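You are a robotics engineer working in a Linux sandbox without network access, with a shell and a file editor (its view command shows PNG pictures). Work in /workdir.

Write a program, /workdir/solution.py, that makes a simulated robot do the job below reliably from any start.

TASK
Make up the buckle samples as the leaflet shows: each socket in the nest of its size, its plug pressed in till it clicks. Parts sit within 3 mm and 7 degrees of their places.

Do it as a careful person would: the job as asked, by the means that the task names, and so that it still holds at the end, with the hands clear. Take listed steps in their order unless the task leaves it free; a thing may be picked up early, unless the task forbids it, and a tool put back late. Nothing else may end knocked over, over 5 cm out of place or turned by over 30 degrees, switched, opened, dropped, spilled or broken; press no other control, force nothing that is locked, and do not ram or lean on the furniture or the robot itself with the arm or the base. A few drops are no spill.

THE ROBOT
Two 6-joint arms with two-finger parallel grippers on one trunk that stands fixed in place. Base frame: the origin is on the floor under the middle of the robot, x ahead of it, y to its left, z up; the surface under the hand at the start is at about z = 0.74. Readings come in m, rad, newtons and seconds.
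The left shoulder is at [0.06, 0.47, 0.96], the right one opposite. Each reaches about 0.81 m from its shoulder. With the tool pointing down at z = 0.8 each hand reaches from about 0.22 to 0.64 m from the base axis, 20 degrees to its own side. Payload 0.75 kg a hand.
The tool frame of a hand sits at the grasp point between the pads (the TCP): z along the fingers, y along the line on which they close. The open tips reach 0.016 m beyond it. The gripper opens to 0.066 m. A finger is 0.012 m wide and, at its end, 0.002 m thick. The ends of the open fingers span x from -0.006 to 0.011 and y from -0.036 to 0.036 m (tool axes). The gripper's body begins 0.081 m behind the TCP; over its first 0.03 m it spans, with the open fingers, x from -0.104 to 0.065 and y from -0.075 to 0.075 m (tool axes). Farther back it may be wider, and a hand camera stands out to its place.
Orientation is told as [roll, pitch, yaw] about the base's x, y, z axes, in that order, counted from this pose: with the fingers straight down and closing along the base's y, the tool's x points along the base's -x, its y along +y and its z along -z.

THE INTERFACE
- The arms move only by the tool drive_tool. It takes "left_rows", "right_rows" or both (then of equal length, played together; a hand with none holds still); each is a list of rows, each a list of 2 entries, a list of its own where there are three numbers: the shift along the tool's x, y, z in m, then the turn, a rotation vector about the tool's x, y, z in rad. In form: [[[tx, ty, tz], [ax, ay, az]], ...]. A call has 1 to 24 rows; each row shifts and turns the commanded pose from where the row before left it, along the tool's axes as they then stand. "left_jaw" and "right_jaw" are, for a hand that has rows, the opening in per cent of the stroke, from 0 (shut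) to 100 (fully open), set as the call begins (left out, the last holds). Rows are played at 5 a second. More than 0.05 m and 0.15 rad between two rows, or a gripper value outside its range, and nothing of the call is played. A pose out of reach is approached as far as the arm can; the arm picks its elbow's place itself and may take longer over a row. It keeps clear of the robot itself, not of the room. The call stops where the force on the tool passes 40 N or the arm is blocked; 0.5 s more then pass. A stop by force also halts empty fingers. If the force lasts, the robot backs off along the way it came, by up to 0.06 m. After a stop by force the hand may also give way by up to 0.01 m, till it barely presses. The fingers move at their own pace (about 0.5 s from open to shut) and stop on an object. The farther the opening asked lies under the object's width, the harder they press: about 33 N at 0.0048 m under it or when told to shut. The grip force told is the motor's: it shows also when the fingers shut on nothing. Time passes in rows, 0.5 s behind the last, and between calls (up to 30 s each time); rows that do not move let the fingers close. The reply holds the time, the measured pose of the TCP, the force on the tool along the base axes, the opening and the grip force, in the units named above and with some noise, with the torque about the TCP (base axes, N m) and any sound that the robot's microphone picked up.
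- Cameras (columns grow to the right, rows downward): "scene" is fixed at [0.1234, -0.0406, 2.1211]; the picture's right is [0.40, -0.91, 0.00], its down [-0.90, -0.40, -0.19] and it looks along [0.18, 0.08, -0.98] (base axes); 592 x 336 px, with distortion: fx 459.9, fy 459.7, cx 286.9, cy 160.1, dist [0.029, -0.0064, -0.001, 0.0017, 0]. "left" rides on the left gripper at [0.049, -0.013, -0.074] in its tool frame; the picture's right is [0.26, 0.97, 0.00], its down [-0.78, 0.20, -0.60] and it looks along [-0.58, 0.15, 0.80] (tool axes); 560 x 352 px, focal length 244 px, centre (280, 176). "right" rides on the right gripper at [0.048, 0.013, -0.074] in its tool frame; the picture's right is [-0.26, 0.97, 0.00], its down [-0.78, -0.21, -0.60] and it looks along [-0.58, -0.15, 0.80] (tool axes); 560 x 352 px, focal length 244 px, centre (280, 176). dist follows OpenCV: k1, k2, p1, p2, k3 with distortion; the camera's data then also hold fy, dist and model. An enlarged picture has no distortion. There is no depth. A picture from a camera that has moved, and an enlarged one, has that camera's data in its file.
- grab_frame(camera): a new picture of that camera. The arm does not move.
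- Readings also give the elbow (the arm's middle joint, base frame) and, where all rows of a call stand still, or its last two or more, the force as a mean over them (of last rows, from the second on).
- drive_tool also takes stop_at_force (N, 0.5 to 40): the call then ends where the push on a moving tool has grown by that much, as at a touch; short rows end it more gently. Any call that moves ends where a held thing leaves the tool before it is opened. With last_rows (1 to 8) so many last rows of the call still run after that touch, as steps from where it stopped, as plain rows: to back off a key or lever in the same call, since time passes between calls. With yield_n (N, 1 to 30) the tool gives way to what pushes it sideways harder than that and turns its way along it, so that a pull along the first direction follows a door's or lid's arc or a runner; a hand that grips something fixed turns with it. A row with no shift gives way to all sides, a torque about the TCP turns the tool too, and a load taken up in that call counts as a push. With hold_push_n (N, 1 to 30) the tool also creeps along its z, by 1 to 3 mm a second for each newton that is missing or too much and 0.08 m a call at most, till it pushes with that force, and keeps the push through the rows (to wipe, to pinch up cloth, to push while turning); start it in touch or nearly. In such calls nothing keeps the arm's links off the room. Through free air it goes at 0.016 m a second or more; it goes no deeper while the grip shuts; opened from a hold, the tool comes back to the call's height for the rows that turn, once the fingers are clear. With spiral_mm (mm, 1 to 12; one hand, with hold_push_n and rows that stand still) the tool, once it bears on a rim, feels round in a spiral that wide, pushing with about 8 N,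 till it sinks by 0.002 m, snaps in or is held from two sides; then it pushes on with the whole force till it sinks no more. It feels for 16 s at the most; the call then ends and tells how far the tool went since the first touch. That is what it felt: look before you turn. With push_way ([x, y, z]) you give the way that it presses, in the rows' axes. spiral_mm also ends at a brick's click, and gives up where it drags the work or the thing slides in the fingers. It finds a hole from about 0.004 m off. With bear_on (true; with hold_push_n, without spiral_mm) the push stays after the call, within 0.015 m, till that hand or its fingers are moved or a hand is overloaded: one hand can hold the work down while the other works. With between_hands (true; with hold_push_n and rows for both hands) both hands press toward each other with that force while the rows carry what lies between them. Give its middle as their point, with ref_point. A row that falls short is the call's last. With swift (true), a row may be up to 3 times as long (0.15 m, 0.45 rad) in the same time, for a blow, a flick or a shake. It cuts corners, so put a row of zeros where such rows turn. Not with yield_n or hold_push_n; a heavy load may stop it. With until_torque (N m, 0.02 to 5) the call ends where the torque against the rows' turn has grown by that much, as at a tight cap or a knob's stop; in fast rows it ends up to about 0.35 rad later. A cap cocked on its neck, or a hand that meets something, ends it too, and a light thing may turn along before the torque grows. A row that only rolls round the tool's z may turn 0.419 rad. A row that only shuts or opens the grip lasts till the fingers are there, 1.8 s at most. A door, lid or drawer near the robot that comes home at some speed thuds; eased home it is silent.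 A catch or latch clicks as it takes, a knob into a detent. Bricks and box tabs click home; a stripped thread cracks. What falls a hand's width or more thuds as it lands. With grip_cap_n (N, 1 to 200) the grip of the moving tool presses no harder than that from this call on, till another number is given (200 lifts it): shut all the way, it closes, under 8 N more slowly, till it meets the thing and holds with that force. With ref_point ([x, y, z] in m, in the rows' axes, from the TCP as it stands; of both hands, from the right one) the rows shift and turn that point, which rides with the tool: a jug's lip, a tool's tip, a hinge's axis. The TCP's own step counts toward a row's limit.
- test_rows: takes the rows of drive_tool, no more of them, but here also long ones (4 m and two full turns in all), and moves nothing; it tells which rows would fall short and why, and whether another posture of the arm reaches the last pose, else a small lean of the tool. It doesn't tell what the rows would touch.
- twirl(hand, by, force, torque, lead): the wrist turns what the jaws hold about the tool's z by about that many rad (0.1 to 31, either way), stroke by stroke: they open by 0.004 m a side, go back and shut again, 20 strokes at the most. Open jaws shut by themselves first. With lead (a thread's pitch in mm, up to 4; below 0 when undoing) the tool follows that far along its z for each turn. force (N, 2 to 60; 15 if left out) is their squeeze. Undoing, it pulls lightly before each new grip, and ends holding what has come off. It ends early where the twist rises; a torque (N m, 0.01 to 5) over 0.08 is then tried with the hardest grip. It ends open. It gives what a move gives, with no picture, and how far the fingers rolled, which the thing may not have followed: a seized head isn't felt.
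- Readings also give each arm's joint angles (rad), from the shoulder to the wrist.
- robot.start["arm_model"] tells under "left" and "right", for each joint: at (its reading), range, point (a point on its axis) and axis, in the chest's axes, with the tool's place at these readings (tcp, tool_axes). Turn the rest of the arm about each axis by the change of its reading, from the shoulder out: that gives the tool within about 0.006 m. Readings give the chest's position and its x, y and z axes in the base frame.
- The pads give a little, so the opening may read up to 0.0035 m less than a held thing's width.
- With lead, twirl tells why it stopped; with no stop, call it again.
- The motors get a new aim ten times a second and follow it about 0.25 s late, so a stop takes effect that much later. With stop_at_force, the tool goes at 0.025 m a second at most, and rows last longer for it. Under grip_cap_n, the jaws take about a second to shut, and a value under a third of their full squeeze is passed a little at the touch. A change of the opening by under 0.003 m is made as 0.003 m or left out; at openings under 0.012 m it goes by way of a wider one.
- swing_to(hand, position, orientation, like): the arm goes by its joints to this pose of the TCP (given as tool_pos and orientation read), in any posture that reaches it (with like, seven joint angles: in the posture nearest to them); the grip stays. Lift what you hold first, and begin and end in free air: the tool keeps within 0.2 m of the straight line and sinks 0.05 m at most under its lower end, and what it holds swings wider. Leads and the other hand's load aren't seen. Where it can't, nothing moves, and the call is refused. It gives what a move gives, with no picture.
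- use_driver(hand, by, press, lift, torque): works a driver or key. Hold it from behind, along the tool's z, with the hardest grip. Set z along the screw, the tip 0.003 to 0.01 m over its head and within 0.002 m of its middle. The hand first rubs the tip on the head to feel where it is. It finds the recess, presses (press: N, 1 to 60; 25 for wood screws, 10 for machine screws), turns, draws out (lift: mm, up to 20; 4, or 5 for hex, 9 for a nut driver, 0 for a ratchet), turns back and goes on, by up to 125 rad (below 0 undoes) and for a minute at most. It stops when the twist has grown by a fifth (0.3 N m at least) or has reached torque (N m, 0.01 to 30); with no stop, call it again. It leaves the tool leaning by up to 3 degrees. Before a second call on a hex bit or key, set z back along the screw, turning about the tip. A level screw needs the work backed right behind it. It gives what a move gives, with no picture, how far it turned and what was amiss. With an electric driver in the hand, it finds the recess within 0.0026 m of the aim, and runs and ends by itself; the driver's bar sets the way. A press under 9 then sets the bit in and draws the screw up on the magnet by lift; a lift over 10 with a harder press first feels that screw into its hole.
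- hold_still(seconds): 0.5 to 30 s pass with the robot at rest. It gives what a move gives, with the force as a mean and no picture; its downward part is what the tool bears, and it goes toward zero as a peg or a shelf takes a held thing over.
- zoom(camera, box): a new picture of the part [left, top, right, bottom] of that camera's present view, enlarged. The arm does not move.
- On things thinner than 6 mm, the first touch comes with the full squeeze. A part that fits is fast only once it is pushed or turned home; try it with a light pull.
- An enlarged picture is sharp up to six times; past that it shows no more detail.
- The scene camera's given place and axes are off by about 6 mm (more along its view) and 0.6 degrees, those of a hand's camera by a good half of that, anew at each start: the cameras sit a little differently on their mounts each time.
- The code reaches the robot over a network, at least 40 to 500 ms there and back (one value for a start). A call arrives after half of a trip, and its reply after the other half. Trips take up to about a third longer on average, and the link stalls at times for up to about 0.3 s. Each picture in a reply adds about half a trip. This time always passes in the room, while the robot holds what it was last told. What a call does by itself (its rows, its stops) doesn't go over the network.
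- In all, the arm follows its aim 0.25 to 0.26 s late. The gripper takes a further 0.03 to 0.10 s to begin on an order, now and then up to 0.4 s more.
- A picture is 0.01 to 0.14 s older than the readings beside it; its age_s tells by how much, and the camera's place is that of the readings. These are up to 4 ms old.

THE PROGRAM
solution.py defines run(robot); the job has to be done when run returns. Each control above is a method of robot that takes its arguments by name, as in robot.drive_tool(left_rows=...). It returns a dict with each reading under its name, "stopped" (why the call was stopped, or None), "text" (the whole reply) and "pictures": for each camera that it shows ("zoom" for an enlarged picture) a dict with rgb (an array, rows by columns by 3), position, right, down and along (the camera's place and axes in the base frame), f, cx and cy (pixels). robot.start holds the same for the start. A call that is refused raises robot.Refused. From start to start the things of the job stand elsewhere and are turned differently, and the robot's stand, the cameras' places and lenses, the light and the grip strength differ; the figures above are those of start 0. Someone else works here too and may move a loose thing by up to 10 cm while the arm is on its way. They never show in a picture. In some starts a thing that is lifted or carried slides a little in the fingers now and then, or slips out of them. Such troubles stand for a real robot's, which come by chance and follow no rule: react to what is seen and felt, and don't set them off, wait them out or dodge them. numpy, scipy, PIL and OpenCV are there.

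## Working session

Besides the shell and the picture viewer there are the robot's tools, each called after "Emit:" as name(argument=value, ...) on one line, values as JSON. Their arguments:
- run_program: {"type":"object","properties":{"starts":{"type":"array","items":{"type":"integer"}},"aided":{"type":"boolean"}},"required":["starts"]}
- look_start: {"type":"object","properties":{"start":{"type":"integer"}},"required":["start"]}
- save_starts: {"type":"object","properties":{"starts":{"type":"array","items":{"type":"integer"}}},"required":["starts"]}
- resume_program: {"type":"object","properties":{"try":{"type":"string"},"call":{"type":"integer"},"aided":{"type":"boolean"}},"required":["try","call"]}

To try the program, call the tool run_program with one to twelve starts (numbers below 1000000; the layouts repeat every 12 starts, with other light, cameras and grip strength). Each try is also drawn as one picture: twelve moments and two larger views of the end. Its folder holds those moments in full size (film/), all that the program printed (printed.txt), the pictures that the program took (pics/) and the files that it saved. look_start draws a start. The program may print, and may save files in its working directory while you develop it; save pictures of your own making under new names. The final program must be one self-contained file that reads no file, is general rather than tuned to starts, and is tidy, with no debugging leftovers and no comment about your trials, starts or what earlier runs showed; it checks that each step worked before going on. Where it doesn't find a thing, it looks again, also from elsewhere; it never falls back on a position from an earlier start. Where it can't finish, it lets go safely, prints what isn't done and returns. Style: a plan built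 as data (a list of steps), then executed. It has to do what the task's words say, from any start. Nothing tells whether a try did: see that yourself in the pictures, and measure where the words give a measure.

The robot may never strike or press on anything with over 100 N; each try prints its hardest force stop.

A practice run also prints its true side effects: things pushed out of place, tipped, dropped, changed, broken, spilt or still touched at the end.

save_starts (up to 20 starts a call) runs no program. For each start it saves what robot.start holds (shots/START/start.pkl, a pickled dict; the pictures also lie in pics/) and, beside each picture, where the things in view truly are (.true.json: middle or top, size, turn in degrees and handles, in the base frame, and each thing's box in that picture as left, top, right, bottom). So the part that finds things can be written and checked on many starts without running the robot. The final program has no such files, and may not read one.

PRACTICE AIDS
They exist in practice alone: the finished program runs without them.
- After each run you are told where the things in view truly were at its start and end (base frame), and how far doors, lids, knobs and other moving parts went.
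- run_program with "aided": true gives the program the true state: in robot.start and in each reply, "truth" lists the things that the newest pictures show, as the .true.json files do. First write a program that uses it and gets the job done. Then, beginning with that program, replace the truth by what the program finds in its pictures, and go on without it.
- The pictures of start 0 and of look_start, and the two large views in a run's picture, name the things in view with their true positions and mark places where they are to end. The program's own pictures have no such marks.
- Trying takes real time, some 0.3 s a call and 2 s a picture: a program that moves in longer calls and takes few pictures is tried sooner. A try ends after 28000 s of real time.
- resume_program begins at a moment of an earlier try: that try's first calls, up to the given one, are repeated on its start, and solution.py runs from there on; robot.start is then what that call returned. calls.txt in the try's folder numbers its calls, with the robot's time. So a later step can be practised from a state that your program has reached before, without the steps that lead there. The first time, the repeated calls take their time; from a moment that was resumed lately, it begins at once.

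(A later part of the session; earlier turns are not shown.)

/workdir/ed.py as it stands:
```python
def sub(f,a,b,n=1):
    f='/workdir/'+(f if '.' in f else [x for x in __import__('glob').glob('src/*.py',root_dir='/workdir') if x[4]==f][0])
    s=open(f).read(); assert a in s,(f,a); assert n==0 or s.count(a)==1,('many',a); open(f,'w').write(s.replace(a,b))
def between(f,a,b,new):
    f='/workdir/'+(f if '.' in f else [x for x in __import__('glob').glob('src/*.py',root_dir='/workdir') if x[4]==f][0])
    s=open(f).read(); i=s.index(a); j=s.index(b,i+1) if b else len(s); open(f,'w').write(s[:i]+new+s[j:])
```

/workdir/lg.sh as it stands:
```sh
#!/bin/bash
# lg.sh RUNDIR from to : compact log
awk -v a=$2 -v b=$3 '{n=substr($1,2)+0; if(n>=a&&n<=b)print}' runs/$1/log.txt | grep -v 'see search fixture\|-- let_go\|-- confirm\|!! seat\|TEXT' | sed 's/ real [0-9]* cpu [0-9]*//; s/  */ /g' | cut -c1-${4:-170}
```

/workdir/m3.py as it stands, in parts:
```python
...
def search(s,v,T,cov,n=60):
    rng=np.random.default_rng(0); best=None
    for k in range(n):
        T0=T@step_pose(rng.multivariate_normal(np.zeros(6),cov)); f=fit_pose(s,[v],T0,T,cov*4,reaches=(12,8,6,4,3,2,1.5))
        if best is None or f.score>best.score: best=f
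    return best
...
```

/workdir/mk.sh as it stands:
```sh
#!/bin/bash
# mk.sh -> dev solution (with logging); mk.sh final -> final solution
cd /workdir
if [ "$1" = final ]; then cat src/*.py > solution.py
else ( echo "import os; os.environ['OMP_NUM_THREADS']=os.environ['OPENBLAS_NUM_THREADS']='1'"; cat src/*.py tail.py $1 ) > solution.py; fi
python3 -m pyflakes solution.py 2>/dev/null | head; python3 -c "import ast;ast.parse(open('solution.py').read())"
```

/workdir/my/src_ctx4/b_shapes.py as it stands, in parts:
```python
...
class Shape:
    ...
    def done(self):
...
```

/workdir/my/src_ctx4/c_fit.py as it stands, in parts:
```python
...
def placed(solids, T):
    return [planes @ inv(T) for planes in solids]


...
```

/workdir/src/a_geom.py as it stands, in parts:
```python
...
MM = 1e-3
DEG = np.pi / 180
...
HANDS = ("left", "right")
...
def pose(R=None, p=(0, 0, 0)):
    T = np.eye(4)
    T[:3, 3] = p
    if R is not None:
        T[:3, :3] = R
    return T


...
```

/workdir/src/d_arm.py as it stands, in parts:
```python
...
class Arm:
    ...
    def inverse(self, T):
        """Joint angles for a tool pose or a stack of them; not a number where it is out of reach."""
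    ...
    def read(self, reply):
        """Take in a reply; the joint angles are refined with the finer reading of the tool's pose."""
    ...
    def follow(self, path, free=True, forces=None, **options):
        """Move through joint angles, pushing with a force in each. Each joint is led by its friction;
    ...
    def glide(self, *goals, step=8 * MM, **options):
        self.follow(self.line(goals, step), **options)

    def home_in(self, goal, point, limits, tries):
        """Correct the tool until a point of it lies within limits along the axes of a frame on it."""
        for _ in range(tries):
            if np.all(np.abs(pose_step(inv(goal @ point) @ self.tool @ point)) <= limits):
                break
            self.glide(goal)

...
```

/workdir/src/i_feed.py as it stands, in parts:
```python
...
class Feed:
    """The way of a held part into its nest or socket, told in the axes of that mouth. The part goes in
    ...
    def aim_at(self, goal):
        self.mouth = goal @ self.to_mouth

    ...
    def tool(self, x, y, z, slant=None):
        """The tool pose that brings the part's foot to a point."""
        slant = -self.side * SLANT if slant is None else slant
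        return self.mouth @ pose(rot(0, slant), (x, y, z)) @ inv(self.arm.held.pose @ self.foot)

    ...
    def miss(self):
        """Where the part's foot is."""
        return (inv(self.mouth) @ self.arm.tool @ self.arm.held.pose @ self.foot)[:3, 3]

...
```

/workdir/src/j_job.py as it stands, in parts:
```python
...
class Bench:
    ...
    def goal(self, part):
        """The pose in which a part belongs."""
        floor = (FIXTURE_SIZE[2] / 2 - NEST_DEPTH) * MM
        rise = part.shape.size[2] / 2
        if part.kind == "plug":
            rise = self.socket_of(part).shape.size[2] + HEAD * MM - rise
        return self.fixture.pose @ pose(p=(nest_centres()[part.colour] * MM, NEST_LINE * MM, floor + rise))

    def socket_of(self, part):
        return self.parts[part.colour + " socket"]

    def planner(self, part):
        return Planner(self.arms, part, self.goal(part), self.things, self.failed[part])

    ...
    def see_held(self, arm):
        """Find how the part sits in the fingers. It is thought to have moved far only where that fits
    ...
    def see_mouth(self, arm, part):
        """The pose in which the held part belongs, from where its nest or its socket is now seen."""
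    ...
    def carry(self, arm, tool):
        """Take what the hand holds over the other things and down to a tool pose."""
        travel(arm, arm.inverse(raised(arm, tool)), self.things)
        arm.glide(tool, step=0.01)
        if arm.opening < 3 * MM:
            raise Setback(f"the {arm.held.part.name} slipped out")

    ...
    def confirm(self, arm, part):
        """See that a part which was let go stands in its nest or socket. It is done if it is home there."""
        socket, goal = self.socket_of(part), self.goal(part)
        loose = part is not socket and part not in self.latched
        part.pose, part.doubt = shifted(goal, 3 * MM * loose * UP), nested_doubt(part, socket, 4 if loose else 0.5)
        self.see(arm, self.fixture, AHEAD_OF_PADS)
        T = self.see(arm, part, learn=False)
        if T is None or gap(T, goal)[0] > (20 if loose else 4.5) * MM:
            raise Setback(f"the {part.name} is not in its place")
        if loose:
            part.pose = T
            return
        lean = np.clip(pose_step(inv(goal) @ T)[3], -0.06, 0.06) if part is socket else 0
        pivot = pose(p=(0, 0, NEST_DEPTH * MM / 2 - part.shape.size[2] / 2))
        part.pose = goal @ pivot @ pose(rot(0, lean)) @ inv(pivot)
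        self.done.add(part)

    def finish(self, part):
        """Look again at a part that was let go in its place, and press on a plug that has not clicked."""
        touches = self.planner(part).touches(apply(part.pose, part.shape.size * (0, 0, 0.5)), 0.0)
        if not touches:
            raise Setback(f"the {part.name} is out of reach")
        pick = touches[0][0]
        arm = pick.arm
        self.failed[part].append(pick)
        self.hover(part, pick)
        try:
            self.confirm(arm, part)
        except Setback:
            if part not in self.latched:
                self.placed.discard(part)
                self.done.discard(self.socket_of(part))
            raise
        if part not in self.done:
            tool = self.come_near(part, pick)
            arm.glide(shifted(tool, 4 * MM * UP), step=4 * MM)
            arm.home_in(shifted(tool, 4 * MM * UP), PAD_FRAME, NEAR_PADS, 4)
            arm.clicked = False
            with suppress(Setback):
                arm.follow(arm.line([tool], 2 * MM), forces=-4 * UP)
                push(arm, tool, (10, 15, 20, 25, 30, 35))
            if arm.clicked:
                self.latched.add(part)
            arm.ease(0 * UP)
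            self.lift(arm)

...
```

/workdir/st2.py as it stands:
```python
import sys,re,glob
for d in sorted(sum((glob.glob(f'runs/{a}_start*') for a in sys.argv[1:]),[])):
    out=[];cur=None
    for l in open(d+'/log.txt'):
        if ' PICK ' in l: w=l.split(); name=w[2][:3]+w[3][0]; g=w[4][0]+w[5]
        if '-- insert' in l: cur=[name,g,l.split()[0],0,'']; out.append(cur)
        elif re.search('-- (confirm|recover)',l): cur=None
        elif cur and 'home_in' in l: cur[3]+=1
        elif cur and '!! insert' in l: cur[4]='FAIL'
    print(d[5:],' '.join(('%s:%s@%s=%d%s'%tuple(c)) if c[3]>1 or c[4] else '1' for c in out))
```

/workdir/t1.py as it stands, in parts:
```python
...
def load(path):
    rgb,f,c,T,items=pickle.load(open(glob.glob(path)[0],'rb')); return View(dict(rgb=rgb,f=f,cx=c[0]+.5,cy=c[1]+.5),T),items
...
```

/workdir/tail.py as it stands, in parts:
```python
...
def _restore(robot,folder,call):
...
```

```bash
cd /workdir; cat src/h_survey.py; python3 st2.py 032 033; ls runs | tail -20
```

```text
# ------------------------------------------------------------------ the view from above

AREA = np.array([[0.19, 0.80], [-0.58, 0.62]])
GRAIN, LEVEL = 1.0 * MM, 0.76
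HUES = {"red": (-22, 30), "wood": (-68, -22), "green": (-150, -68), "blue": (70, 175)}
PLUG_STANDS_OUT = 28 * MM
LEAFLET_LEAN = 30 * DEG


def lens(f, centre):
    return np.array([[f, 0, centre[0]], [0, f, centre[1]], [0, 0, 1]])


def tiled_pictures(robot, camera):
    """A camera's whole picture, then enlarged tiles of it that cover the work area."""
    size = np.array(robot.start["pictures"][camera]["rgb"].shape[1::-1])
    pictures = [robot.zoom(camera=camera, box=[0, 0, *size.tolist()])["pictures"]["zoom"]]
    whole = View(pictures[0], camera_pose(pictures[0]))
    pixels = whole.project(list(product(*(np.linspace(*span, 25) for span in AREA), [LEVEL])))[0]
    pixels = pixels[whole.contains(pixels)]
    tile = np.round(size * np.clip(GRAIN * whole.f / (whole.T[2, 3] - LEVEL), 0.2, 1))

    def starts(values, axis):
        low, high = values.min(), max(values.min(), values.max() - tile[axis])
        count = int(np.ceil((high - low) / (0.95 * tile[axis]) - 0.15)) + 1
        return np.unique(np.linspace(low, high, count).clip(0, size[axis] - tile[axis]).round())

    for top in starts(pixels[:, 1], 1):
        for left in starts(pixels[np.abs(pixels[:, 1] - top - tile[1] / 2) <= tile[1] / 2, 0], 0):
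            box = [int(v) for v in (left, top, left + tile[0], top + tile[1])]
            pictures.append(robot.zoom(camera=camera, box=box)["pictures"]["zoom"])
    return pictures


def against_mat(image, shown):
    """Logarithm of a picture's colours over the mat's, which is fitted as a smooth surface."""
    logs = np.log(image + 4)
    v, u = np.mgrid[-1:1:len(image[::12]) * 1j, -1:1:len(image[0, ::12]) * 1j]
    terms = np.dstack([u ** 0, u, v, u * u, u * v, v * v])
    mat = np.median(logs[shown][::29], axis=0)
    for limit in (0.25, 0.15, 0.12):
        off = logs[::12, ::12] - mat
        near = shown[::12, ::12] & (np.abs(off).max(axis=2) < limit) & (np.ptp(off, axis=2) < 0.1)
        mat = terms @ np.linalg.lstsq(terms[near], logs[::12, ::12][near], rcond=None)[0]
    return logs - cv2.resize(np.float32(mat), image.shape[1::-1])


class Overview(View):
    """Pictures from one place joined into one that looks straight down, with its colours sorted."""

    def __init__(self, pictures, correction):
        eye = (correction @ camera_pose(pictures[0]))[:3, 3]
        f, centre = (eye[2] - LEVEL) / GRAIN, (AREA[::-1, 1] - eye[1::-1]) / GRAIN
        down, size = np.array([[0, -1, 0], [-1, 0, 0], [0, 0, -1.0]]), np.diff(AREA)[::-1, 0] / GRAIN
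        whole = joined = None
        for picture in pictures:
            H = (lens(picture["f"], (picture["cx"] - 0.5, picture["cy"] - 0.5))
                 @ (correction @ camera_pose(picture))[:3, :3].T @ down @ inv(lens(f, centre)))
            layer = cv2.warpPerspective(cv2.cvtColor(picture["rgb"], cv2.COLOR_RGB2RGBA), H,
                                        size.round().astype(int), flags=cv2.INTER_LINEAR | cv2.WARP_INVERSE_MAP)
            inside, layer = layer[..., 3] == 255, layer[..., :3]
            if whole is None:
                whole, joined, shown = layer, layer.copy(), inside
            elif inside.any():
                gain = np.median((whole[inside][::13] + 1.0) / (layer[inside][::13] + 1.0), axis=0)
                joined[inside] = (layer[inside] * gain).clip(0, 255)
        joined[~shown] = np.median(joined[shown][::29], axis=0)
        super().__init__(dict(rgb=joined, f=f, cx=centre[0] + 0.5, cy=centre[1] + 0.5), pose(down, eye))
        red, green, blue = np.moveaxis(against_mat(self.smooth, shown), 2, 0)
        warm, cold, light = red - green, blue - green, (red + green + blue) / 3
        vivid, hue = np.hypot(warm, cold) > 0.25, np.arctan2(cold, warm) / DEG
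        self.masks = {name: vivid & (hue > low) & (hue <= high) for name, (low, high) in HUES.items()}
        self.masks["black"] = ~vivid & (light < -0.55)
        self.masks["white"] = shown & ~vivid & (light >= -0.55) & (2 * warm - cold + 0.5 * light.clip(0) > 0.19)
        self.dark = self.masks["black"] | (light < -0.7)

    def on_level(self, pixels, z):
        rays = self.ray(pixels)
        return self.T[:3, 3] + rays * (z - self.T[2, 3]) / rays[..., 2:]

    def blobs(self, mask, least, most, close=3):
        """Outlines of the patches of a mask whose area in square millimetres is within bounds, largest first."""
        mask = cv2.morphologyEx(mask.astype(np.uint8), cv2.MORPH_OPEN, np.ones((2, 2), np.uint8))
        mask = cv2.morphologyEx(mask, cv2.MORPH_CLOSE, np.ones((close, close), np.uint8))
        outlines = cv2.findContours(mask, cv2.RETR_EXTERNAL, cv2.CHAIN_APPROX_SIMPLE)[0]
        return sorted((o for o in outlines if least < cv2.contourArea(o) * (GRAIN / MM) ** 2 < most),
                      key=cv2.contourArea, reverse=True)

    def silhouette(self, shape, T, floor=TABLE_Z, border=5):
        """Mask of what stands out over a floor, and the pixel at its upper left."""
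        hulls = [self.project(np.maximum(apply(T, hull), (-9, -9, floor)))[0] for hull in shape.hulls]
        corner = np.floor(np.vstack(hulls).min(axis=0)).astype(int) - border
        mask = np.zeros(np.ceil(np.vstack(hulls).max(axis=0) - corner + border).astype(int)[::-1], np.uint8)
        for hull in hulls:
            cv2.fillConvexPoly(mask, cv2.convexHull(np.int32((hull - corner) * 8)), 1, shift=3)
        return mask, corner

    def paint(self, colour, unknown):
        """Votes of the pixels for a thing of this colour: for one that covers them, and for one next to them."""
        own = np.float32(self.masks[colour] & ~unknown)
        votes = np.where(unknown, 0, np.maximum(2 * own - 1, 1.4 * self.dark - 1))
        return np.dstack([votes, -0.6 * own]).astype(np.float32)

    def match(self, votes, shape, T, floor, slide):
        """How well a shape covers its colour when slid by up to so many pixels, and the slid pose."""
        mask, corner = self.silhouette(shape, T, floor)
        kernel = np.float32(np.dstack([mask, cv2.dilate(mask, np.ones((9, 9), np.uint8)) - mask]) / mask.sum())
        rows, columns = (np.arange(corner[k] - slide, corner[k] + mask.shape[1 - k] + slide)
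                         .clip(0, self.size[k] - 1) for k in (1, 0))
        _, best, _, at = cv2.minMaxLoc(cv2.matchTemplate(votes[np.ix_(rows, columns)], kernel, cv2.TM_CCORR))
        pixel = self.project(T[:3, 3])[0] + at - slide
        return best, pose(T[:3, :3], self.on_level(pixel, T[2, 3]))

    def covered_by(self, clouds, grow):
        """Mask of convex bodies, each given by points."""
        mask = np.zeros(self.rgb.shape[:2], np.uint8)
        for cloud in clouds:
            cv2.fillConvexPoly(mask, cv2.convexHull(np.int32(self.project(cloud)[0].round())), 1)
        return cv2.dilate(mask, np.ones((2 * grow + 1,) * 2, np.uint8)) > 0


def find_block(view, shape, colour, height_mm=0.3):
    """Fits of a block to the large patches of its colour, best first."""
    votes, fits = view.paint(colour, np.zeros(view.rgb.shape[:2], bool)), []
    area = shape.size[0] * shape.size[1] / MM ** 2
    for outline in view.blobs(view.masks[colour], 0.5 * area, 3 * area):
        middle = view.on_level(cv2.minAreaRect(outline)[0], TABLE_Z + shape.size[2] / 2)
        sides = np.diff(cv2.boxPoints(cv2.minAreaRect(outline)), axis=0)
        along = max(sides, key=np.linalg.norm)
        cover, T = max((view.match(votes, shape, pose(rot(2, np.arctan2(*along) + turn * DEG), middle), TABLE_Z, 50)
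                        for turn in range(-16, 17, 4)), key=lambda item: item[0])
        if cover > 0.3:
            fit = max((search_pose(shape, [view], U, level_doubt(U, 2, 2, height_mm), tries=4, keep=1)
                       for U in (T, T @ HALF_TURN)), key=lambda fit: fit.score)
            fits.append(fit._replace(score=fit.score + cover))
    return sorted(fits, key=lambda fit: -fit.score)


def find_leaflet(view, leaflet, fixture):
    """Stand the leaflet on the near edge of the largest white patch, and tell what it covers."""
    covered = np.zeros(view.rgb.shape[:2], np.uint8)
    for outline in view.blobs(view.masks["white"] & ~view.covered_by([fixture.corners], 4), 6000, np.inf, 9)[:1]:
        cv2.fillConvexPoly(covered, cv2.convexHull(outline), 1)
        corners = view.on_level(cv2.convexHull(outline)[:, 0], TABLE_Z)
        a, b = max(zip(corners, np.roll(corners, 1, axis=0)),
                   key=lambda ends: abs(ends[0][1] - ends[1][1]) * (max(ends[0][0], ends[1][0]) < AREA[0, 1] - 0.02))
        along = (a - b) * np.sign(a[1] - b[1])
        foot = pose(rot(2, np.arctan2(-along[0], along[1])) @ rot(1, LEAFLET_LEAN), (a + b) / 2)
        if leaflet.pose is None:
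            leaflet.pose = foot @ pose(p=leaflet.shape.size * (0.5, 0, 0.5))
    return covered > 0


def stances(part, view, pixel, blocks):
    """Ways in which a part may rest at a pixel: its poses, the height of its floor and how unusual each is."""
    flat, on_edge, upside_down = rot(0, np.pi / 2), rot(1, np.pi / 2), rot(0, np.pi)
    ways = [(flat, 360, 0.0), (on_edge, 360, 0.25), (upside_down, 180, 0.3), (np.eye(3), 180, 0.0)]
    for R, turns, unusual in ways:
        height = np.abs(R[2]) @ part.shape.size
        floor, base = TABLE_Z, None
        for block in blocks:
            top = TABLE_Z + block.shape.size[2]
            spot = view.on_level(pixel, top + min(height, PLUG_STANDS_OUT) / 2)
            if box_distance(np.r_[spot[:2], top - 0.008], block) < -0.004:
                floor, base = top, block.name
        z = floor + height / 2
        if part.kind == "plug" and R[2, 2] > 0.9:
            if base != "plug holder":
                continue
            z = floor + PLUG_STANDS_OUT - height / 2
        elif base:
            unusual += 0.1
        for yaw in range(0, turns, 12):
            yield pose(rot(2, yaw * DEG) @ R, view.on_level(pixel, z)), floor, unusual


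def find_parts(view, parts, blocks, unknown, least):
    """Give each of the parts, which share a colour, the pose on a patch of its own that fits best."""
    votes, found = view.paint(parts[0].colour, unknown), []
    for outline in view.blobs(view.masks[parts[0].colour] & ~unknown, 90, 7000, 5)[:6]:
        if not view.contains(outline[:, 0]).all():
            continue
        pixel = np.array(cv2.minAreaRect(outline)[0])
        slide = 10 + int(np.sqrt(cv2.contourArea(outline)) / 3)
        for part in parts:
            matches = [(*view.match(votes, part.shape, T, floor, slide), floor, unusual)
                       for T, floor, unusual in stances(part, view, pixel, blocks)]
            tried = []
            for cover, T, floor, unusual in sorted(matches, key=lambda item: item[3] - item[0]):
                if cover > 0.05 and len(tried) < 8 and all(gap(T, U)[1] > 20 * DEG for U in tried):
                    tried.append(T)
                    fit = fit_pose(part.shape, [view], T, T, level_doubt(T, 2, 6), floor_cover(floor), (2, 1.5, 1.2))
                    cover = view.match(votes, part.shape, fit.pose, floor, 1)[0]
                    found.append((cover + fit.score - unusual, part, fit.pose))
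    taken = []
    for merit, part, T in sorted(found, key=lambda item: -item[0]):
        if merit > least and part.pose is None and all(gap(T, U)[0] > 0.02 for U in taken):
            part.pose, part.merit = T, merit
            part.doubt = level_doubt(T, 3, 5, 0.5, 0.2 if T[2, 3] < 0.77 else 1) if merit > 0.97 else level_doubt(T, 4, 12, 4, 12)
            taken.append(T)


def floor_cover(floor):
    """Everything under a level, as a solid that hides."""
    return [np.array([[0, 0, 1, 0.002 - floor]])]
032_start0 1 1 1 1 blus:lF@c314=1FAIL 1 1 1 1 1 1
032_start3 1 1 1 1 1 1 1 1 1 blap:rF@c662=2
032_start7 1 1 1 1 blus:lE@c344=10FAIL 1 blup:lE@c519=8 1 grep:rF@c664=7 1 1
032_start8 1 1 1 1 1 blup:lE@c368=4 1 1 1 1
033_start13 1 whip:lE@c139=2 1 1 1 1 1 1 1 1
033_start14 1 1 reds:lF@c208=2 1 1 blup:rF@c361=2 1 1 1 1
033_start16 1 1 1 1 1 1 gres:rE@c382=2 1 1 blap:rF@c511=2
033_start17 1 whip:lE@c139=2 1 redp:lE@c266=5
033_start18 1 1 1 1 1 1 1 1 1 1
033_start21 1 whip:lE@c130=4 1 1 1 1 1 grep:rE@c442=2 1 1
033_start22 1 1 1 redp:lE@c241=2 1 1 1 1 1 1
033_start23 1 1 1 1 1 blup:lE@c386=3 1 1 1 1
025_start6
026_start6
027_start6
028_start1
029_start6
030_start6
031_start6
031_start7
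032_start0
032_start3
032_start7
032_start8
033_start13
033_start14
033_start16
033_start17
033_start18
033_start21
033_start22
033_start23
```

```bash
cd /workdir; ./lg.sh 033_start17 240 400 200 | head -120
```

```text
c241 TRUE red socket [0.542 0.129 0.771] -90.0 tilt 0
c241 jaws 18.1 -> 18.0, 0 N
c244 v77 see search red socket 0.79 241 [0.5 0.3 -1.2 | -0.2 -0.2 -0.0]
c244 -- seat red plug
c244 -- seat red socket
c256 v78 stock t4.6 missing [] low []
c256 PICK red plug left E skew0 op+12 [10 hi q 0.87 1.24 -0.18 1.10 -1.14] [80 lo q 0.91 1.67 2.08 1.08 -2.65] c1.8 t0.0 at [0.418 0.108 0.746] up 1
c258 v79 see search red plug 0.81 444 [0.6 -0.9 0.9 | -0.1 0.0 0.1]
c258 -- take
c260 v80 see search red plug 0.74 540 [-0.4 -0.2 0.2 | -0.3 -0.0 0.1]
c261 home_in [1.0 1.0 -0.3 | 0.2 0.1 -0.1]
c263 home_in [0.1 0.7 1.0 | -0.2 -0.2 0.1]
c264 jaws 0.0 -> 33.8, 33 N
c266 v81 see_held fit red plug 0.79 496 [0.1 -0.3 0.0 | -0.8 -0.1 0.4]
c266 v82 see_held search red plug 0.80 496 [0.2 -0.5 0.1 | -0.9 -0.0 1.1]
c266 -- insert
c271 v83 see_held fit red plug 0.80 495 [-0.0 -0.2 0.2 | 0.2 0.1 0.2]
c271 v84 see_held search red plug 0.80 496 [0.0 -0.3 0.2 | 0.2 0.1 0.8]
c273 v86 see_mouth search red socket 0.00 0 [0.0 -0.0 -0.0 | -0.0 0.0 -0.0]
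c275 v87 see_held fit red plug 0.81 495 [-0.0 0.0 -0.0 | 0.1 0.0 0.2]
c275 v88 see_held search red plug 0.81 496 [0.0 0.0 -0.0 | 0.2 0.1 0.6]
c277 v90 see_mouth search red socket 0.75 112 [-0.6 0.3 0.9 | -1.2 -0.2 -0.0]
c279 home_in [0.5 -0.4 -0.2 | -0.2 -0.1 -0.2]
c280 TRUE red socket [0.544 0.129 0.771] -90.0 tilt 11
c280 forced [ 2. -0. -3.] miss [-1. -5.4 0.7] read [-8.5, 5.8, 12.6] 
c281 TRUE red socket [0.542 0.129 0.771] -90.0 tilt 0
c283 v91 see_held fit red plug 0.80 495 [0.0 -0.0 0.0 | 0.0 -0.0 0.1]
c283 v92 see_held search red plug 0.80 496 [0.0 -0.1 0.0 | 0.0 -0.0 0.3]
c285 v94 see_mouth search red socket 0.71 47 [-0.1 0.6 0.8 | -1.4 0.1 -0.0]
c287 home_in [0.1 -0.3 -0.2 | 0.1 -0.1 0.1]
c288 TRUE red socket [0.544 0.129 0.771] -90.0 tilt 10
c288 forced [ 2. -0. -3.] miss [-0.7 -6.3 1.4] read [-6.6, 5.7, 12.7] 
c289 TRUE red socket [0.542 0.13 0.771] -90.0 tilt 0
c291 v95 see_held fit red plug 0.81 496 [0.0 -0.1 -0.0 | -0.0 0.0 0.1]
c291 v96 see_held search red plug 0.81 496 [0.0 -0.1 0.0 | 0.0 0.0 0.3]
c293 v98 see_mouth search red socket 0.69 97 [-0.2 0.7 0.8 | -2.2 0.0 -0.0]
c294 home_in [0.1 -0.1 1.0 | -0.2 -0.1 -0.2]
c295 TRUE red socket [0.544 0.129 0.771] -90.0 tilt 10
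c295 forced [ 2. -0. -3.] miss [-0.7 -4.2 0.7] read [-8.3, 5.7, 11.4] 
c296 TRUE red socket [0.542 0.13 0.771] -90.0 tilt 0
c298 v99 see_held fit red plug 0.81 496 [-0.0 0.1 0.0 | 0.1 -0.1 0.1]
c298 v100 see_held search red plug 0.81 496 [-0.0 0.0 0.0 | 0.1 -0.0 0.2]
c300 v102 see_mouth search red socket 0.79 58 [-0.4 0.5 0.7 | -1.6 -0.1 -0.0]
c303 home_in [0.2 0.6 -0.7 | 0.4 0.1 0.2]
c304 TRUE red socket [0.544 0.129 0.771] -90.0 tilt 11
c304 forced [ 2. -0. -3.] miss [-0.9 -6.2 0.5] read [-8.2, 5.1, 11.5] 
c307 v103 see_held fit red plug 0.80 496 [0.0 0.0 -0.0 | 0.1 0.0 0.1]
c307 v104 see_held search red plug 0.80 496 [0.0 -0.0 -0.0 | 0.1 0.0 0.2]
c309 v106 see_mouth search red socket 0.44 38 [-0.1 0.2 0.3 | -0.4 -0.0 -0.0]
c311 home_in [-0.4 -0.2 0.4 | -0.1 0.0 -0.1]
c312 forced [ 2. -0. -3.] miss [ -1. 3.7 -12.4] read [-11.7, 6.5, 7.9] 
c313 forced [-0. -0. -4.] miss [ 1.3 4. -24.3] read [-12.8, 10.1, 13.8] 
c314 forced [ -0. -0. -10.] miss [ 1.1 3. -24.5] read [-15.6, 11.2, 20.6] 
c315 forced [ -0. -0. -15.] miss [ 0.8 2.9 -24.6] read [-11.0, 6.2, 22.0] 
c316 forced [ -0. -0. -20.] miss [ 0.7 2.9 -24.8] read [-10.3, 4.6, 25.4] 
c317 forced [ -0. -0. -25.] miss [ 0.7 2.8 -25. ] read [-9.5, 3.2, 28.8] 
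c318 forced [ -0. -0. -30.] miss [ 0.6 2.7 -25.3] read [-12.5, 7.9, 36.6] 
c320 TRUE red plug [0.454 0.128 0.746] 138.0 tilt 90
c320 jaws 41.8 -> 41.8, 0 N
c323 v108 see search red plug 0.37 263 [-4.5 -2.3 -3.3 | 3.8 -0.4 0.4]
c323 !! confirm Setback the red plug is not in its place
c323 !! insert Setback the red plug is not in its place
c323 !! insert Setback the red plug is not in its place
c323 !! move Setback the red plug is not in its place
c323 -- recover
c324 jaws 49.8 -> 49.7, 0 N
c325 -- seat red plug
c325 -- seat red socket
c325 -- finish
c325 PICK red plug left E skew40 op+0 [10 lo q 0.86 0.97 -0.02 1.14 0.09] fetch c0.0 t0.0 at [0.538 0.13 0.794] up 2
c330 v110 see search red plug 0.37 314 [-0.6 1.0 0.7 | 1.7 -0.1 -0.1]
c330 !! confirm Setback the red plug is not in its place
c330 !! finish Setback the red plug is not in its place
c330 !! finish Setback the red plug is not in its place
c330 -- recover
c331 jaws 73.9 -> 65.9, 0 N
c332 -- seat red plug
c332 -- seat red socket
c332 -- finish
c332 !! finish Setback the red socket is out of reach
c332 !! finish Setback the red socket is out of reach
c332 -- recover
c333 jaws 73.9 -> 65.9, 0 N
c334 -- seat red plug
c334 -- seat red socket
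c334 -- finish
c334 !! finish Setback the red socket is out of reach
c334 !! finish Setback the red socket is out of reach
c334 -- recover
c335 jaws 73.9 -> 65.9, 0 N
c336 -- seat red plug
c336 -- seat red socket
c336 -- finish
c336 !! finish Setback the red socket is out of reach
c336 !! finish Setback the red socket is out of reach
c336 -- recover
c337 jaws 73.9 -> 65.9, 0 N
c338 -- seat red plug
c338 -- seat red socket
c338 -- finish
c338 !! finish Setback the red socket is out of reach
c338 !! finish Setback the red socket is out of reach
c338 -- recover
c339 jaws 73.9 -> 65.9, 0 N
c342 END
```

```bash
cd /workdir; cat > st3.py <<'EOF'
import sys,re,glob
import numpy as np
rows=[]
for d in sorted(sum((glob.glob(f'runs/{a}_start*') for a in sys.argv[1:]),[])):
    cur=None
    for l in open(d+'/log.txt'):
        if ' PICK ' in l:
            w=l.split(); name=w[2][:3]+w[3][0]; g=w[4][0]+w[5]; m=re.findall(r'\[(\d+) (lo|hi) q',l); lean=''.join(m[-1]) if m else ''
        if '-- insert' in l: cur=dict(d=d[5:],n=name,g=g,lean=lean,c=l.split()[0],t=[],click=None,pts=[]); rows.append(cur)
        elif re.search('-- (confirm|recover)',l): cur=None
        elif cur and 'see_mouth' in l: cur['pts'].append(l.split()[7])
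        elif cur and 'forced' in l:
            f,m=[np.array(x.split(),float) for x in re.findall(r'\[([^\]]*)\]',l)[:2]]
            if abs(f[2]+3)<.2: cur['t'].append('%+d(%.0f %.1f %.0f)'%(np.sign(f[0]),*m))
            elif 'CLICK' in l and not cur['click']: cur['click']='%d@%.0f'%(-f[2],m[2])
for r in sorted(rows,key=lambda r:(r['g'][1],r['lean'][-2:],int(r['lean'][:-2]))):
    if r['n'][-1]=='p': print(r['d'][2:].replace('_start','/'),r['c'],r['n'][:3],r['g'],r['lean'],r['click'],'n'+r['pts'][-1],' '.join(r['t']))
EOF
python3 st3.py 032 033
```

```text
2/0 c489 gre rE 30hi 15@-33 n34 -1(2 -3.7 -12)
3/14 c450 gre rE 30hi 20@-32 n70 -1(1 -1.4 -10)
3/16 c429 gre rE 30hi 20@-33 n21 -1(1 -4.5 -12)
3/13 c139 whi lE 40hi 15@-25 n62 +1(-1 -3.7 -0) +1(2 -3.3 -9)
3/13 c320 red lE 40hi 15@-28 n70 +1(3 -3.3 -12)
3/18 c137 whi lE 40hi 15@-27 n43 +1(2 -2.6 -12)
3/17 c139 whi lE 45hi 20@-26 n124 +1(-1 -4.3 -1) +1(3 0.0 -12)
3/21 c241 red lE 45hi 15@-28 n102 +1(3 -2.4 -13)
3/16 c152 whi lE 50hi 15@-26 n104 +1(3 -3.1 -11)
3/18 c254 red lE 50hi 15@-29 n135 +1(2 -2.8 -11)
2/3 c326 red lE 55hi 15@-26 n95 +1(3 -2.6 -12)
2/8 c247 red lE 55hi 15@-28 n185 -1(1 3.0 -10)
2/8 c368 blu lE 55hi 20@-31 n181 +1(-0 -7.1 -1) +1(0 -6.0 -1) +1(-1 -5.5 -1) +1(3 -0.6 -14)
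3/16 c259 red lE 55hi 20@-28 n110 +1(4 -2.8 -12)
3/18 c365 blu lE 55hi 20@-32 n171 +1(4 -2.6 -12)
3/22 c241 red lE 55hi 20@-26 n116 +1(-1 -4.8 -0) +1(2 -3.8 -8)
3/23 c145 whi lE 55hi 15@-26 n134 +1(3 -0.4 -13)
2/3 c184 whi lE 60hi 15@-24 n152 +1(1 -2.3 -13)
2/7 c187 whi lE 60hi 15@-25 n145 +1(0 -2.6 -10)
2/8 c159 whi lE 60hi 20@-26 n105 +1(1 -0.3 -12)
3/22 c130 whi lE 60hi 15@-24 n131 +1(3 -2.5 -12)
3/13 c621 bla rE 10lo 15@-37 n290 +1(-3 -2.7 -13)
3/18 c565 bla rE 10lo 15@-36 n316 -1(-0 3.4 -12)
3/21 c442 gre rE 15lo 20@-31 n249 -1(-0 -2.3 -0) -1(-1 3.0 -12)
3/22 c438 gre rE 15lo 15@-32 n249 -1(0 3.0 -13)
3/13 c494 gre rE 20lo 15@-31 n272 -1(0 2.2 -11)
2/3 c539 gre rE 25lo 15@-32 n260 -1(1 3.7 -10)
3/23 c605 bla rE 25lo 20@-36 n327 -1(-1 2.8 -12)
3/21 c355 blu rE 30lo 20@-29 n256 -1(0 3.1 -11)
3/22 c328 blu rE 30lo 15@-29 n256 -1(-0 3.0 -13)
3/13 c408 blu rE 35lo 15@-29 n218 -1(-2 2.8 -13)
2/0 c157 whi lE 50lo 15@-24 n203 +1(2 -3.5 -9)
2/0 c269 red lE 50lo 20@-26 n216 +1(2 -3.5 -10)
2/7 c519 blu lE 50lo 20@-30 n48 +1(-1 -5.9 -0) +1(-2 -5.2 -0) +1(-3 -4.2 -0) +1(-1 -5.6 -0) +1(0 -5.4 0) +1(-2 -4.6 -0) +1(-0 -4.1 0) +1(2 -4.5 -10)
2/8 c593 bla lE 50lo 15@-36 n206 +1(4 -3.2 -12)
3/14 c281 red lE 50lo 15@-27 n177 +1(4 -3.5 -11)
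3/23 c261 red lE 50lo 20@-27 n128 +1(3 -1.6 -12)
3/23 c386 blu lE 50lo 15@-30 n128 +1(-0 -5.2 -1) +1(0 -3.4 0) +1(3 -3.8 -11)
2/7 c297 red lE 55lo 20@-26 n175 +1(4 -2.4 -12)
3/14 c167 whi lE 55lo 15@-25 n181 +1(4 -1.9 -12)
3/21 c130 whi lE 60lo 20@-24 n174 +1(-0 -5.2 -1) +1(0 -4.8 0) +1(0 -3.3 0) +1(3 -2.6 -12)
3/17 c266 red lE 80lo None n38 +1(-1 -5.4 1) +1(-1 -6.3 1) +1(-1 -4.2 1) +1(-1 -6.2 0) +1(-1 3.7 -12)
3/18 c477 gre rF 35hi 15@-32 n0 -1(-2 3.0 -13)
3/23 c490 gre rF 45hi 15@-32 n28 -1(-1 3.5 -13)
2/0 c404 blu rF 50hi 15@-30 n70 -1(-2 4.0 -14)
2/3 c416 blu rF 50hi 15@-30 n45 -1(-1 3.5 -13)
2/7 c664 gre rF 50hi 20@-32 n27 -1(-0 -1.0 -2) -1(-0 -1.5 -1) -1(-0 -0.9 -1) -1(-0 -3.4 -1) -1(1 -0.7 -1) -1(-1 -2.1 -1) -1(-2 4.2 -9)
3/21 c559 bla rF 0lo 10@-37 n193 -1(-1 5.1 -11)
3/22 c523 bla rF 0lo 10@-37 n237 -1(-1 4.1 -13)
2/3 c662 bla rF 10lo 15@-37 n263 -1(-0 -2.5 -2) -1(0 3.9 -14)
2/0 c575 bla rF 15lo 15@-37 n193 -1(1 4.6 -14)
3/14 c561 bla rF 15lo 25@-36 n220 -1(-0 3.6 -11)
3/16 c511 bla rF 15lo 15@-37 n170 -1(1 -1.0 -1) -1(-1 3.2 -13)
2/7 c792 bla rF 30lo 20@-37 n171 -1(-0 4.2 -12)
2/8 c480 gre lF 40lo 15@-32 n71 +1(2 -2.1 -13)
3/16 c341 blu rF 55lo 15@-29 n67 -1(-2 4.3 -12)
3/14 c361 blu rF 60lo 15@-30 n134 -1(0 -1.5 -1) -1(0 2.8 -10)
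```

```bash
cd /workdir; python3 - <<'EOF'
from ed import *
sub('j','''                self.placed.discard(part)
                self.done.discard(self.socket_of(part))
''','''                part.pose = None
                self.placed.discard(part)
                self.done.discard(self.socket_of(part))
''')
sub('h','part.pose, part.merit = T, merit','part.pose = T')
EOF
cat > e14.py <<'EOF'

import glob as _g
def _auto(robot):
    best=None
    for f in _g.glob('/workdir/runs/03[3-9]_start*/state*.pkl')+_g.glob('/workdir/runs/0[4-9]*_start*/state*.pkl'):
        if not any(k in f for k in _WANT): continue
        s=_pk.load(open(f,'rb'))
        e=sum(np.abs(np.array(d['reply'][h+'_joint angles'])-robot.start[h+'_joint angles']).sum() for d,h in zip(s['arms'],HANDS))
        if best is None or e<best[0]: best=(e,f)
    f=best[1]; print(f,round(best[0],3))
    return _restore(robot,f.split('/')[-2],int(re.findall(r'state(\d+)',f)[0]))
_WANT=['033_start17/state266','033_start21/state130','033_start23/state386','033_start16/state511','033_start14/state361','033_start21/state442','033_start23/state490']
def _tilt(b,arm,socket):
    tr=arm.reply.get('truth') or []
    for t in (tr['things'] if isinstance(tr,dict) else tr):
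        if t['name'].replace(' buckle','')==socket.name: return t.get('tilt')
def run(robot):
    b=_auto(robot); arm=next(a for a in b.arms if a.held); part=arm.held.part; socket=b.socket_of(part)
    way=Feed(arm,b.goal(part),b.planner(part),b.things); side=way.side
    b.carry(arm,way.tool(0,0,.02)); b.see_held(arm); way.aim_at(b.see_mouth(arm,part))
    def attempt(tag,slant,y0,pts,look=False,tol=.4):
        s=-side*slant*DEG
        arm.glide(way.tool(0,side*y0*MM,6*MM,s),step=4*MM)
        if look: b.see_held(arm); way.aim_at(b.see_mouth(arm,part))
        c=_C[0]
        arm.home_in(way.tool(0,side*y0*MM,3*MM,s),arm.held.pose@way.foot,np.array([1*MM,tol*MM,1.5*MM,.02,.02,.012]),5)
        m0=way.miss()*1e3; c=_C[0]-c
        pts=np.array(pts,float)
        tools=[way.tool(0,side*(y0+y)*MM,z*MM,s) for y,z,_,_ in pts]
        arm.follow(arm.inverse(np.array(tools)),forces=[way.mouth[:3,:3]@(0,side*fy,-fz) for _,_,fy,fz in pts])
        m=way.miss()*1e3; t=_tilt(b,arm,socket)
        print(tag,'h%d y%.1f -> %.1f %.1f %.1f t%s'%(c,m0[1]*side,m[0],m[1]*side,m[2],t),'IN' if m[2]<-3 else '')
        arm.glide(way.tool(m[0]*MM/2,np.clip(m[1],-1,1)*MM,0,s),way.tool(0,0,7*MM,s),step=2.5*MM)
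        t=_tilt(b,arm,socket)
        if t: print('   left tilted',t)
    peck=[(0,z,0,f) for z,f in ((2,0),(1,0),(0,0),(-1,0),(-2,0),(-3,.3),(-4,.6),(-5,1))]
    for k,y in enumerate((0,0,-.5,.5,-1,1,-1.5,1.5,0,-.5,.5,0)): attempt('peck0 %+.1f'%y,0,y,peck,look=k in(0,6))
    for k,y in enumerate((0,-.5,.5,-1,-1.5,0)): attempt('peck5 %+.1f'%y,5,y,peck,look=k==0)
    light=[(0,2,0,0),(0,1,0,0),(0,0,0,0),(0,-1,0,0)]+[(y,-1.5-y/4,0,0) for y in np.linspace(.5,5,10)]+[(5,-4,0,0),(4,-5,0,.5),(3,-6,0,1)]
    for k in range(4): attempt('light5',5,-1.5,light,tol=.8)
    for k in range(4): attempt('light10',10,-1.5,light,look=k==0,tol=.8)
EOF
./mk.sh e14.py
```

```text
(no output)
```

Emit:
resume_program(try="033_start17", call=266, aided=true)

```text
start 17: the program ran to its end; ended at 718 s after 151 calls; force stops 0; side effects: bk plug25 is still touched; picture: runs/034_start17/film.png
truly, at the start (base frame, m): white buckle socket middle [0.445, -0.025, 0.76], turned 40.0 degrees; red buckle socket middle [0.638, 0.007, 0.761], turned -44.0 degrees; blue buckle socket middle [0.344, 0.075, 0.762], turned 176.0 degrees; green buckle socket middle [0.613, 0.09, 0.764], turned 107.0 degrees; black buckle socket middle [0.287, 0.212, 0.766], turned -26.0 degrees; white buckle plug middle [0.491, -0.271, 0.745], turned 85.0 degrees; red buckle plug middle [0.422, 0.107, 0.746], turned 121.0 degrees; blue buckle plug middle [0.66, -0.174, 0.778], turned -90.0 degrees; green buckle plug middle [0.516, -0.174, 0.777], turned -90.0 degrees; black buckle plug middle [0.612, -0.174, 0.774], turned -90.0 degrees; plug holder middle [0.564, -0.174, 0.758], turned -90.0 degrees; socket holder middle [0.551, 0.295, 0.748], turned -90.0 degrees
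truly, at the end (base frame, m): white buckle socket middle [0.542, 0.181, 0.77], turned 90.0 degrees; red buckle socket middle [0.542, 0.13, 0.771], turned -91.0 degrees; blue buckle socket middle [0.344, 0.075, 0.762], turned 176.0 degrees; green buckle socket middle [0.613, 0.09, 0.764], turned 107.0 degrees; black buckle socket middle [0.287, 0.212, 0.766], turned -26.0 degrees; white buckle plug middle [0.542, 0.181, 0.79], turned 90.0 degrees; red buckle plug middle [0.546, 0.129, 0.824], turned 89.0 degrees; blue buckle plug middle [0.66, -0.174, 0.778], turned -90.0 degrees; green buckle plug middle [0.516, -0.174, 0.777], turned -90.0 degrees; black buckle plug middle [0.612, -0.174, 0.774], turned -90.0 degrees; socket holder middle [0.551, 0.295, 0.748], turned -90.0 degrees; buckle leaflet middle [0.819, 0.025, 0.873], turned -93.0 degrees; plug holder middle [0.564, -0.174, 0.758], turned -90.0 degrees; red webbing roll middle [0.856, 0.39, 0.752], turned 90.0 degrees
/workdir/runs/033_start17/state266.pkl 0.025
peck0 +0.0 h1 y-0.1 -> 1.0 -0.0 -8.0 t3 IN
peck0 +0.0 h3 y-0.4 -> 0.2 0.5 0.0 t2 
peck0 -0.5 h3 y-0.8 -> -1.2 0.0 0.2 t1 
peck0 +0.5 h1 y0.3 -> 0.2 0.9 -7.4 t2 IN
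peck0 -1.0 h1 y-0.7 -> 0.0 0.6 0.1 t1 
peck0 +1.0 h2 y1.0 -> 1.1 0.2 -8.8 t2 IN
peck0 -1.5 h4 y-1.3 -> -1.4 -0.5 0.3 t1 
peck0 +1.5 h4 y1.8 -> 1.5 0.1 -8.4 t2 IN
peck0 +0.0 h2 y0.2 -> -0.7 1.2 0.2 t2 
peck0 -0.5 h5 y-1.0 -> -0.2 1.2 0.1 t2 
peck0 +0.5 h2 y0.2 -> 0.9 1.8 0.2 t2 
peck0 +0.0 h1 y0.3 -> -0.1 1.6 0.0 t2 
peck5 +0.0 h1 y0.3 -> 0.9 1.0 1.2 t2 
peck5 -0.5 h2 y-0.7 -> -0.3 2.8 1.3 t4 
peck5 +0.5 h1 y0.6 -> -1.3 3.1 1.0 t3 
peck5 -1.0 h5 y-0.8 -> 1.0 1.0 1.2 t2 
peck5 -1.5 h2 y-1.5 -> 0.7 0.4 1.2 t3 
peck5 +0.0 h1 y0.2 -> -0.3 1.0 1.1 t1 
light5 h1 y-0.7 -> 2.4 1.3 -8.3 t2 IN
light5 h2 y-1.7 -> 2.6 1.5 -8.8 t3 IN
light5 h3 y-1.2 -> 0.9 1.2 -8.5 t2 IN
light5 h1 y-2.2 -> 0.0 2.7 -7.4 t1 IN
light10 h2 y-1.6 -> 1.0 0.1 -6.4 t1 IN
light10 h1 y-1.9 -> 0.2 1.1 -5.4 t0 IN
light10 h1 y-1.6 -> 0.9 0.7 -7.6 t0 IN
light10 h2 y-1.8 -> 1.6 -0.3 -5.9 t1 IN
```

```bash
cd /workdir; python3 - <<'EOF'
s=open('e14.py').read()
i=s.index("    peck=[")
s=s[:i]+'''    light=[(0,2,0,0),(0,1,0,0),(0,0,0,0),(0,-1,0,0)]+[(y,-1.5-y/4,0,0) for y in np.linspace(.5,5,10)]+[(5,-4,0,0),(4,-5,0,.5),(3,-6,0,1)]
    sh=np.r_[np.zeros(4), np.arange(1, 11) / 10, np.ones(4)]; hs=np.r_[2, 0.5, -1, -1.5, np.linspace(-1.8, -4.5, 10), -5.5, -6.5, -7.5, -8.5]
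    old=[(3.5*a,z,2*a,3*min(1,3*a)) for a,z in zip(sh,hs)]
    for k,y in enumerate((-1.5,-1.5)): attempt('old',5,y,old,look=k==0,tol=1)
    for k,y in enumerate((-1.5,-1.5,-1.5,-2.5,-3.5,-.5,.5)): attempt('L5 %+.1f'%y,5,y,light,tol=.8)
    for k,y in enumerate((-1.5,-1.5,-1.5,-2.5,-3.5,-.5,.5)): attempt('L9 %+.1f'%y,9,y,light,tol=.8)
'''
s=s.replace("print(tag,'h%d y%.1f -> %.1f %.1f %.1f t%s'%(c,m0[1]*side,m[0],m[1]*side,m[2],t),'IN' if m[2]<-3 else '')","print(tag,'y%.1f > %.0f %.1f %.1f t%s'%(m0[1]*side,m[0],m[1]*side,m[2],t),'IN' if m[2]<-3 else '')")
open('e14.py','w').write(s)
EOF
./mk.sh e14.py
```

```text
(no output)
```

Emit:
resume_program(try="033_start21", call=130, aided=true)

```text
start 21: the program ran to its end; ended at 450 s after 94 calls; force stops 0; side effects: bk plug20 is still touched; picture: runs/035_start21/film.png
truly, at the start (base frame, m): white buckle socket middle [0.476, 0.266, 0.76], turned 179.0 degrees; red buckle socket middle [0.597, 0.3, 0.761], turned 127.0 degrees; blue buckle socket middle [0.358, 0.261, 0.762], turned 176.0 degrees; green buckle socket middle [0.408, 0.143, 0.764], turned -155.0 degrees; black buckle socket middle [0.593, 0.098, 0.766], turned -87.0 degrees; white buckle plug middle [0.45, -0.174, 0.745], turned -60.0 degrees; red buckle plug middle [0.432, -0.094, 0.746], turned -103.0 degrees; blue buckle plug middle [0.641, -0.369, 0.778], turned -119.0 degrees; green buckle plug middle [0.515, -0.3, 0.777], turned -119.0 degrees; black buckle plug middle [0.599, -0.346, 0.774], turned -119.0 degrees; socket holder middle [0.551, 0.195, 0.748], turned -90.0 degrees
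truly, at the end (base frame, m): white buckle socket middle [0.542, 0.081, 0.77], turned -90.0 degrees; red buckle socket middle [0.597, 0.3, 0.761], turned 127.0 degrees; blue buckle socket middle [0.358, 0.261, 0.762], turned 176.0 degrees; green buckle socket middle [0.408, 0.143, 0.764], turned -155.0 degrees; black buckle socket middle [0.593, 0.098, 0.766], turned -87.0 degrees; white buckle plug middle [0.546, 0.082, 0.82], turned 90.0 degrees; red buckle plug middle [0.432, -0.094, 0.746], turned -103.0 degrees; blue buckle plug middle [0.641, -0.369, 0.778], turned -119.0 degrees; green buckle plug middle [0.515, -0.3, 0.777], turned -119.0 degrees; black buckle plug middle [0.599, -0.346, 0.774], turned -119.0 degrees; socket holder middle [0.551, 0.195, 0.748], turned -90.0 degrees; buckle leaflet middle [0.819, -0.044, 0.873], turned -92.0 degrees; red webbing roll middle [0.856, 0.29, 0.752], turned 90.0 degrees; plug holder middle [0.557, -0.323, 0.758], turned -119.0 degrees
/workdir/runs/033_start21/state130.pkl 0.015
old y-2.3 > 2 3.6 -10.4 t7 IN
old y-1.1 > -1 3.9 -0.2 t9 
L5 -1.5 y-1.5 > -0 0.5 -7.4 t0 IN
L5 -1.5 y-0.7 > 1 1.2 -4.5 t1 IN
L5 -1.5 y-1.6 > 1 2.1 -0.6 t0 
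L5 -2.5 y-2.8 > -2 2.3 -1.4 t1 
   left tilted 1
L5 -3.5 y-4.3 > 1 1.1 -3.7 t0 IN
L5 -0.5 y0.0 > -1 2.3 -3.0 t2 IN
   left tilted 2
L5 +0.5 y1.0 > 0 5.2 -0.7 t4 
L9 -1.5 y-1.2 > 0 2.1 -4.6 t2 IN
L9 -1.5 y-0.6 > -1 1.6 -5.0 t2 IN
L9 -1.5 y-1.0 > -2 -0.1 -3.8 t0 IN
L9 -2.5 y-2.1 > -1 -0.9 -4.0 t1 IN
   left tilted 1
L9 -3.5 y-3.0 > -1 1.7 -1.8 t0 
L9 -0.5 y-0.1 > -1 6.7 -1.0 t0 
L9 +0.5 y1.0 > -1 3.6 -5.7 t6 IN
```

Emit:
resume_program(try="033_start23", call=386, aided=true)

```text
start 23: the program ran to its end; ended at 853 s after 107 calls; force stops 0; side effects: bk plug32 is still touched; picture: runs/036_start23/film.png
truly, at the start (base frame, m): white buckle socket middle [0.309, 0.193, 0.76], turned 27.0 degrees; red buckle socket middle [0.401, 0.06, 0.761], turned -25.0 degrees; blue buckle socket middle [0.447, -0.023, 0.762], turned 112.0 degrees; green buckle socket middle [0.657, 0.1, 0.764], turned 96.0 degrees; black buckle socket middle [0.447, 0.156, 0.766], turned -166.0 degrees; white buckle plug middle [0.389, -0.117, 0.745], turned -157.0 degrees; red buckle plug middle [0.515, -0.275, 0.746], turned -84.0 degrees; blue buckle plug middle [0.683, -0.159, 0.778], turned -82.0 degrees; green buckle plug middle [0.54, -0.18, 0.777], turned -82.0 degrees; black buckle plug middle [0.635, -0.166, 0.774], turned -82.0 degrees; plug holder middle [0.588, -0.173, 0.758], turned -82.0 degrees; socket holder middle [0.551, 0.295, 0.748], turned -90.0 degrees
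truly, at the end (base frame, m): white buckle socket middle [0.542, 0.181, 0.77], turned 90.0 degrees; red buckle socket middle [0.542, 0.13, 0.771], turned -91.0 degrees; blue buckle socket middle [0.542, 0.072, 0.772], turned 90.0 degrees; green buckle socket middle [0.305, -0.16, 0.764], turned -15.0 degrees; black buckle socket middle [0.447, 0.156, 0.766], turned -166.0 degrees; white buckle plug middle [0.542, 0.181, 0.79], turned 90.0 degrees; red buckle plug middle [0.542, 0.13, 0.791], turned 89.0 degrees; blue buckle plug middle [0.544, 0.071, 0.827], turned -90.0 degrees; green buckle plug middle [0.54, -0.18, 0.777], turned -82.0 degrees; black buckle plug middle [0.635, -0.166, 0.774], turned -82.0 degrees; socket holder middle [0.551, 0.295, 0.748], turned -90.0 degrees; plug holder middle [0.588, -0.173, 0.758], turned -82.0 degrees; buckle leaflet middle [0.835, 0.05, 0.873], turned -90.0 degrees
/workdir/runs/033_start23/state386.pkl 0.017
old y-2.3 > 1 6.0 -0.5 t8 
old y-1.6 > -0 5.1 -0.5 t9 
L5 -1.5 y-3.3 > -2 1.4 -4.7 t2 IN
L5 -1.5 y-1.8 > -0 1.6 -0.5 t3 
L5 -1.5 y-1.2 > -2 3.3 -0.3 t6 
L5 -2.5 y-2.6 > -1 0.6 -0.4 t3 
L5 -3.5 y-3.8 > -1 0.6 -1.0 t0 
L5 -0.5 y-0.0 > -0 2.5 -3.0 t0 IN
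L5 +0.5 y0.4 > -3 5.2 -0.1 t0 
L9 -1.5 y-1.7 > -1 1.0 -1.3 t0 
L9 -1.5 y-1.4 > -1 0.9 -1.2 t0 
L9 -1.5 y-2.7 > -1 2.0 -2.0 t0 
L9 -2.5 y-3.0 > -3 0.7 -1.3 t0 
L9 -3.5 y-4.6 > -3 1.2 -1.3 t1 
L9 -0.5 y-0.9 > -0 3.0 -4.5 t0 IN
L9 +0.5 y0.3 > -2 3.7 -1.3 t0
```

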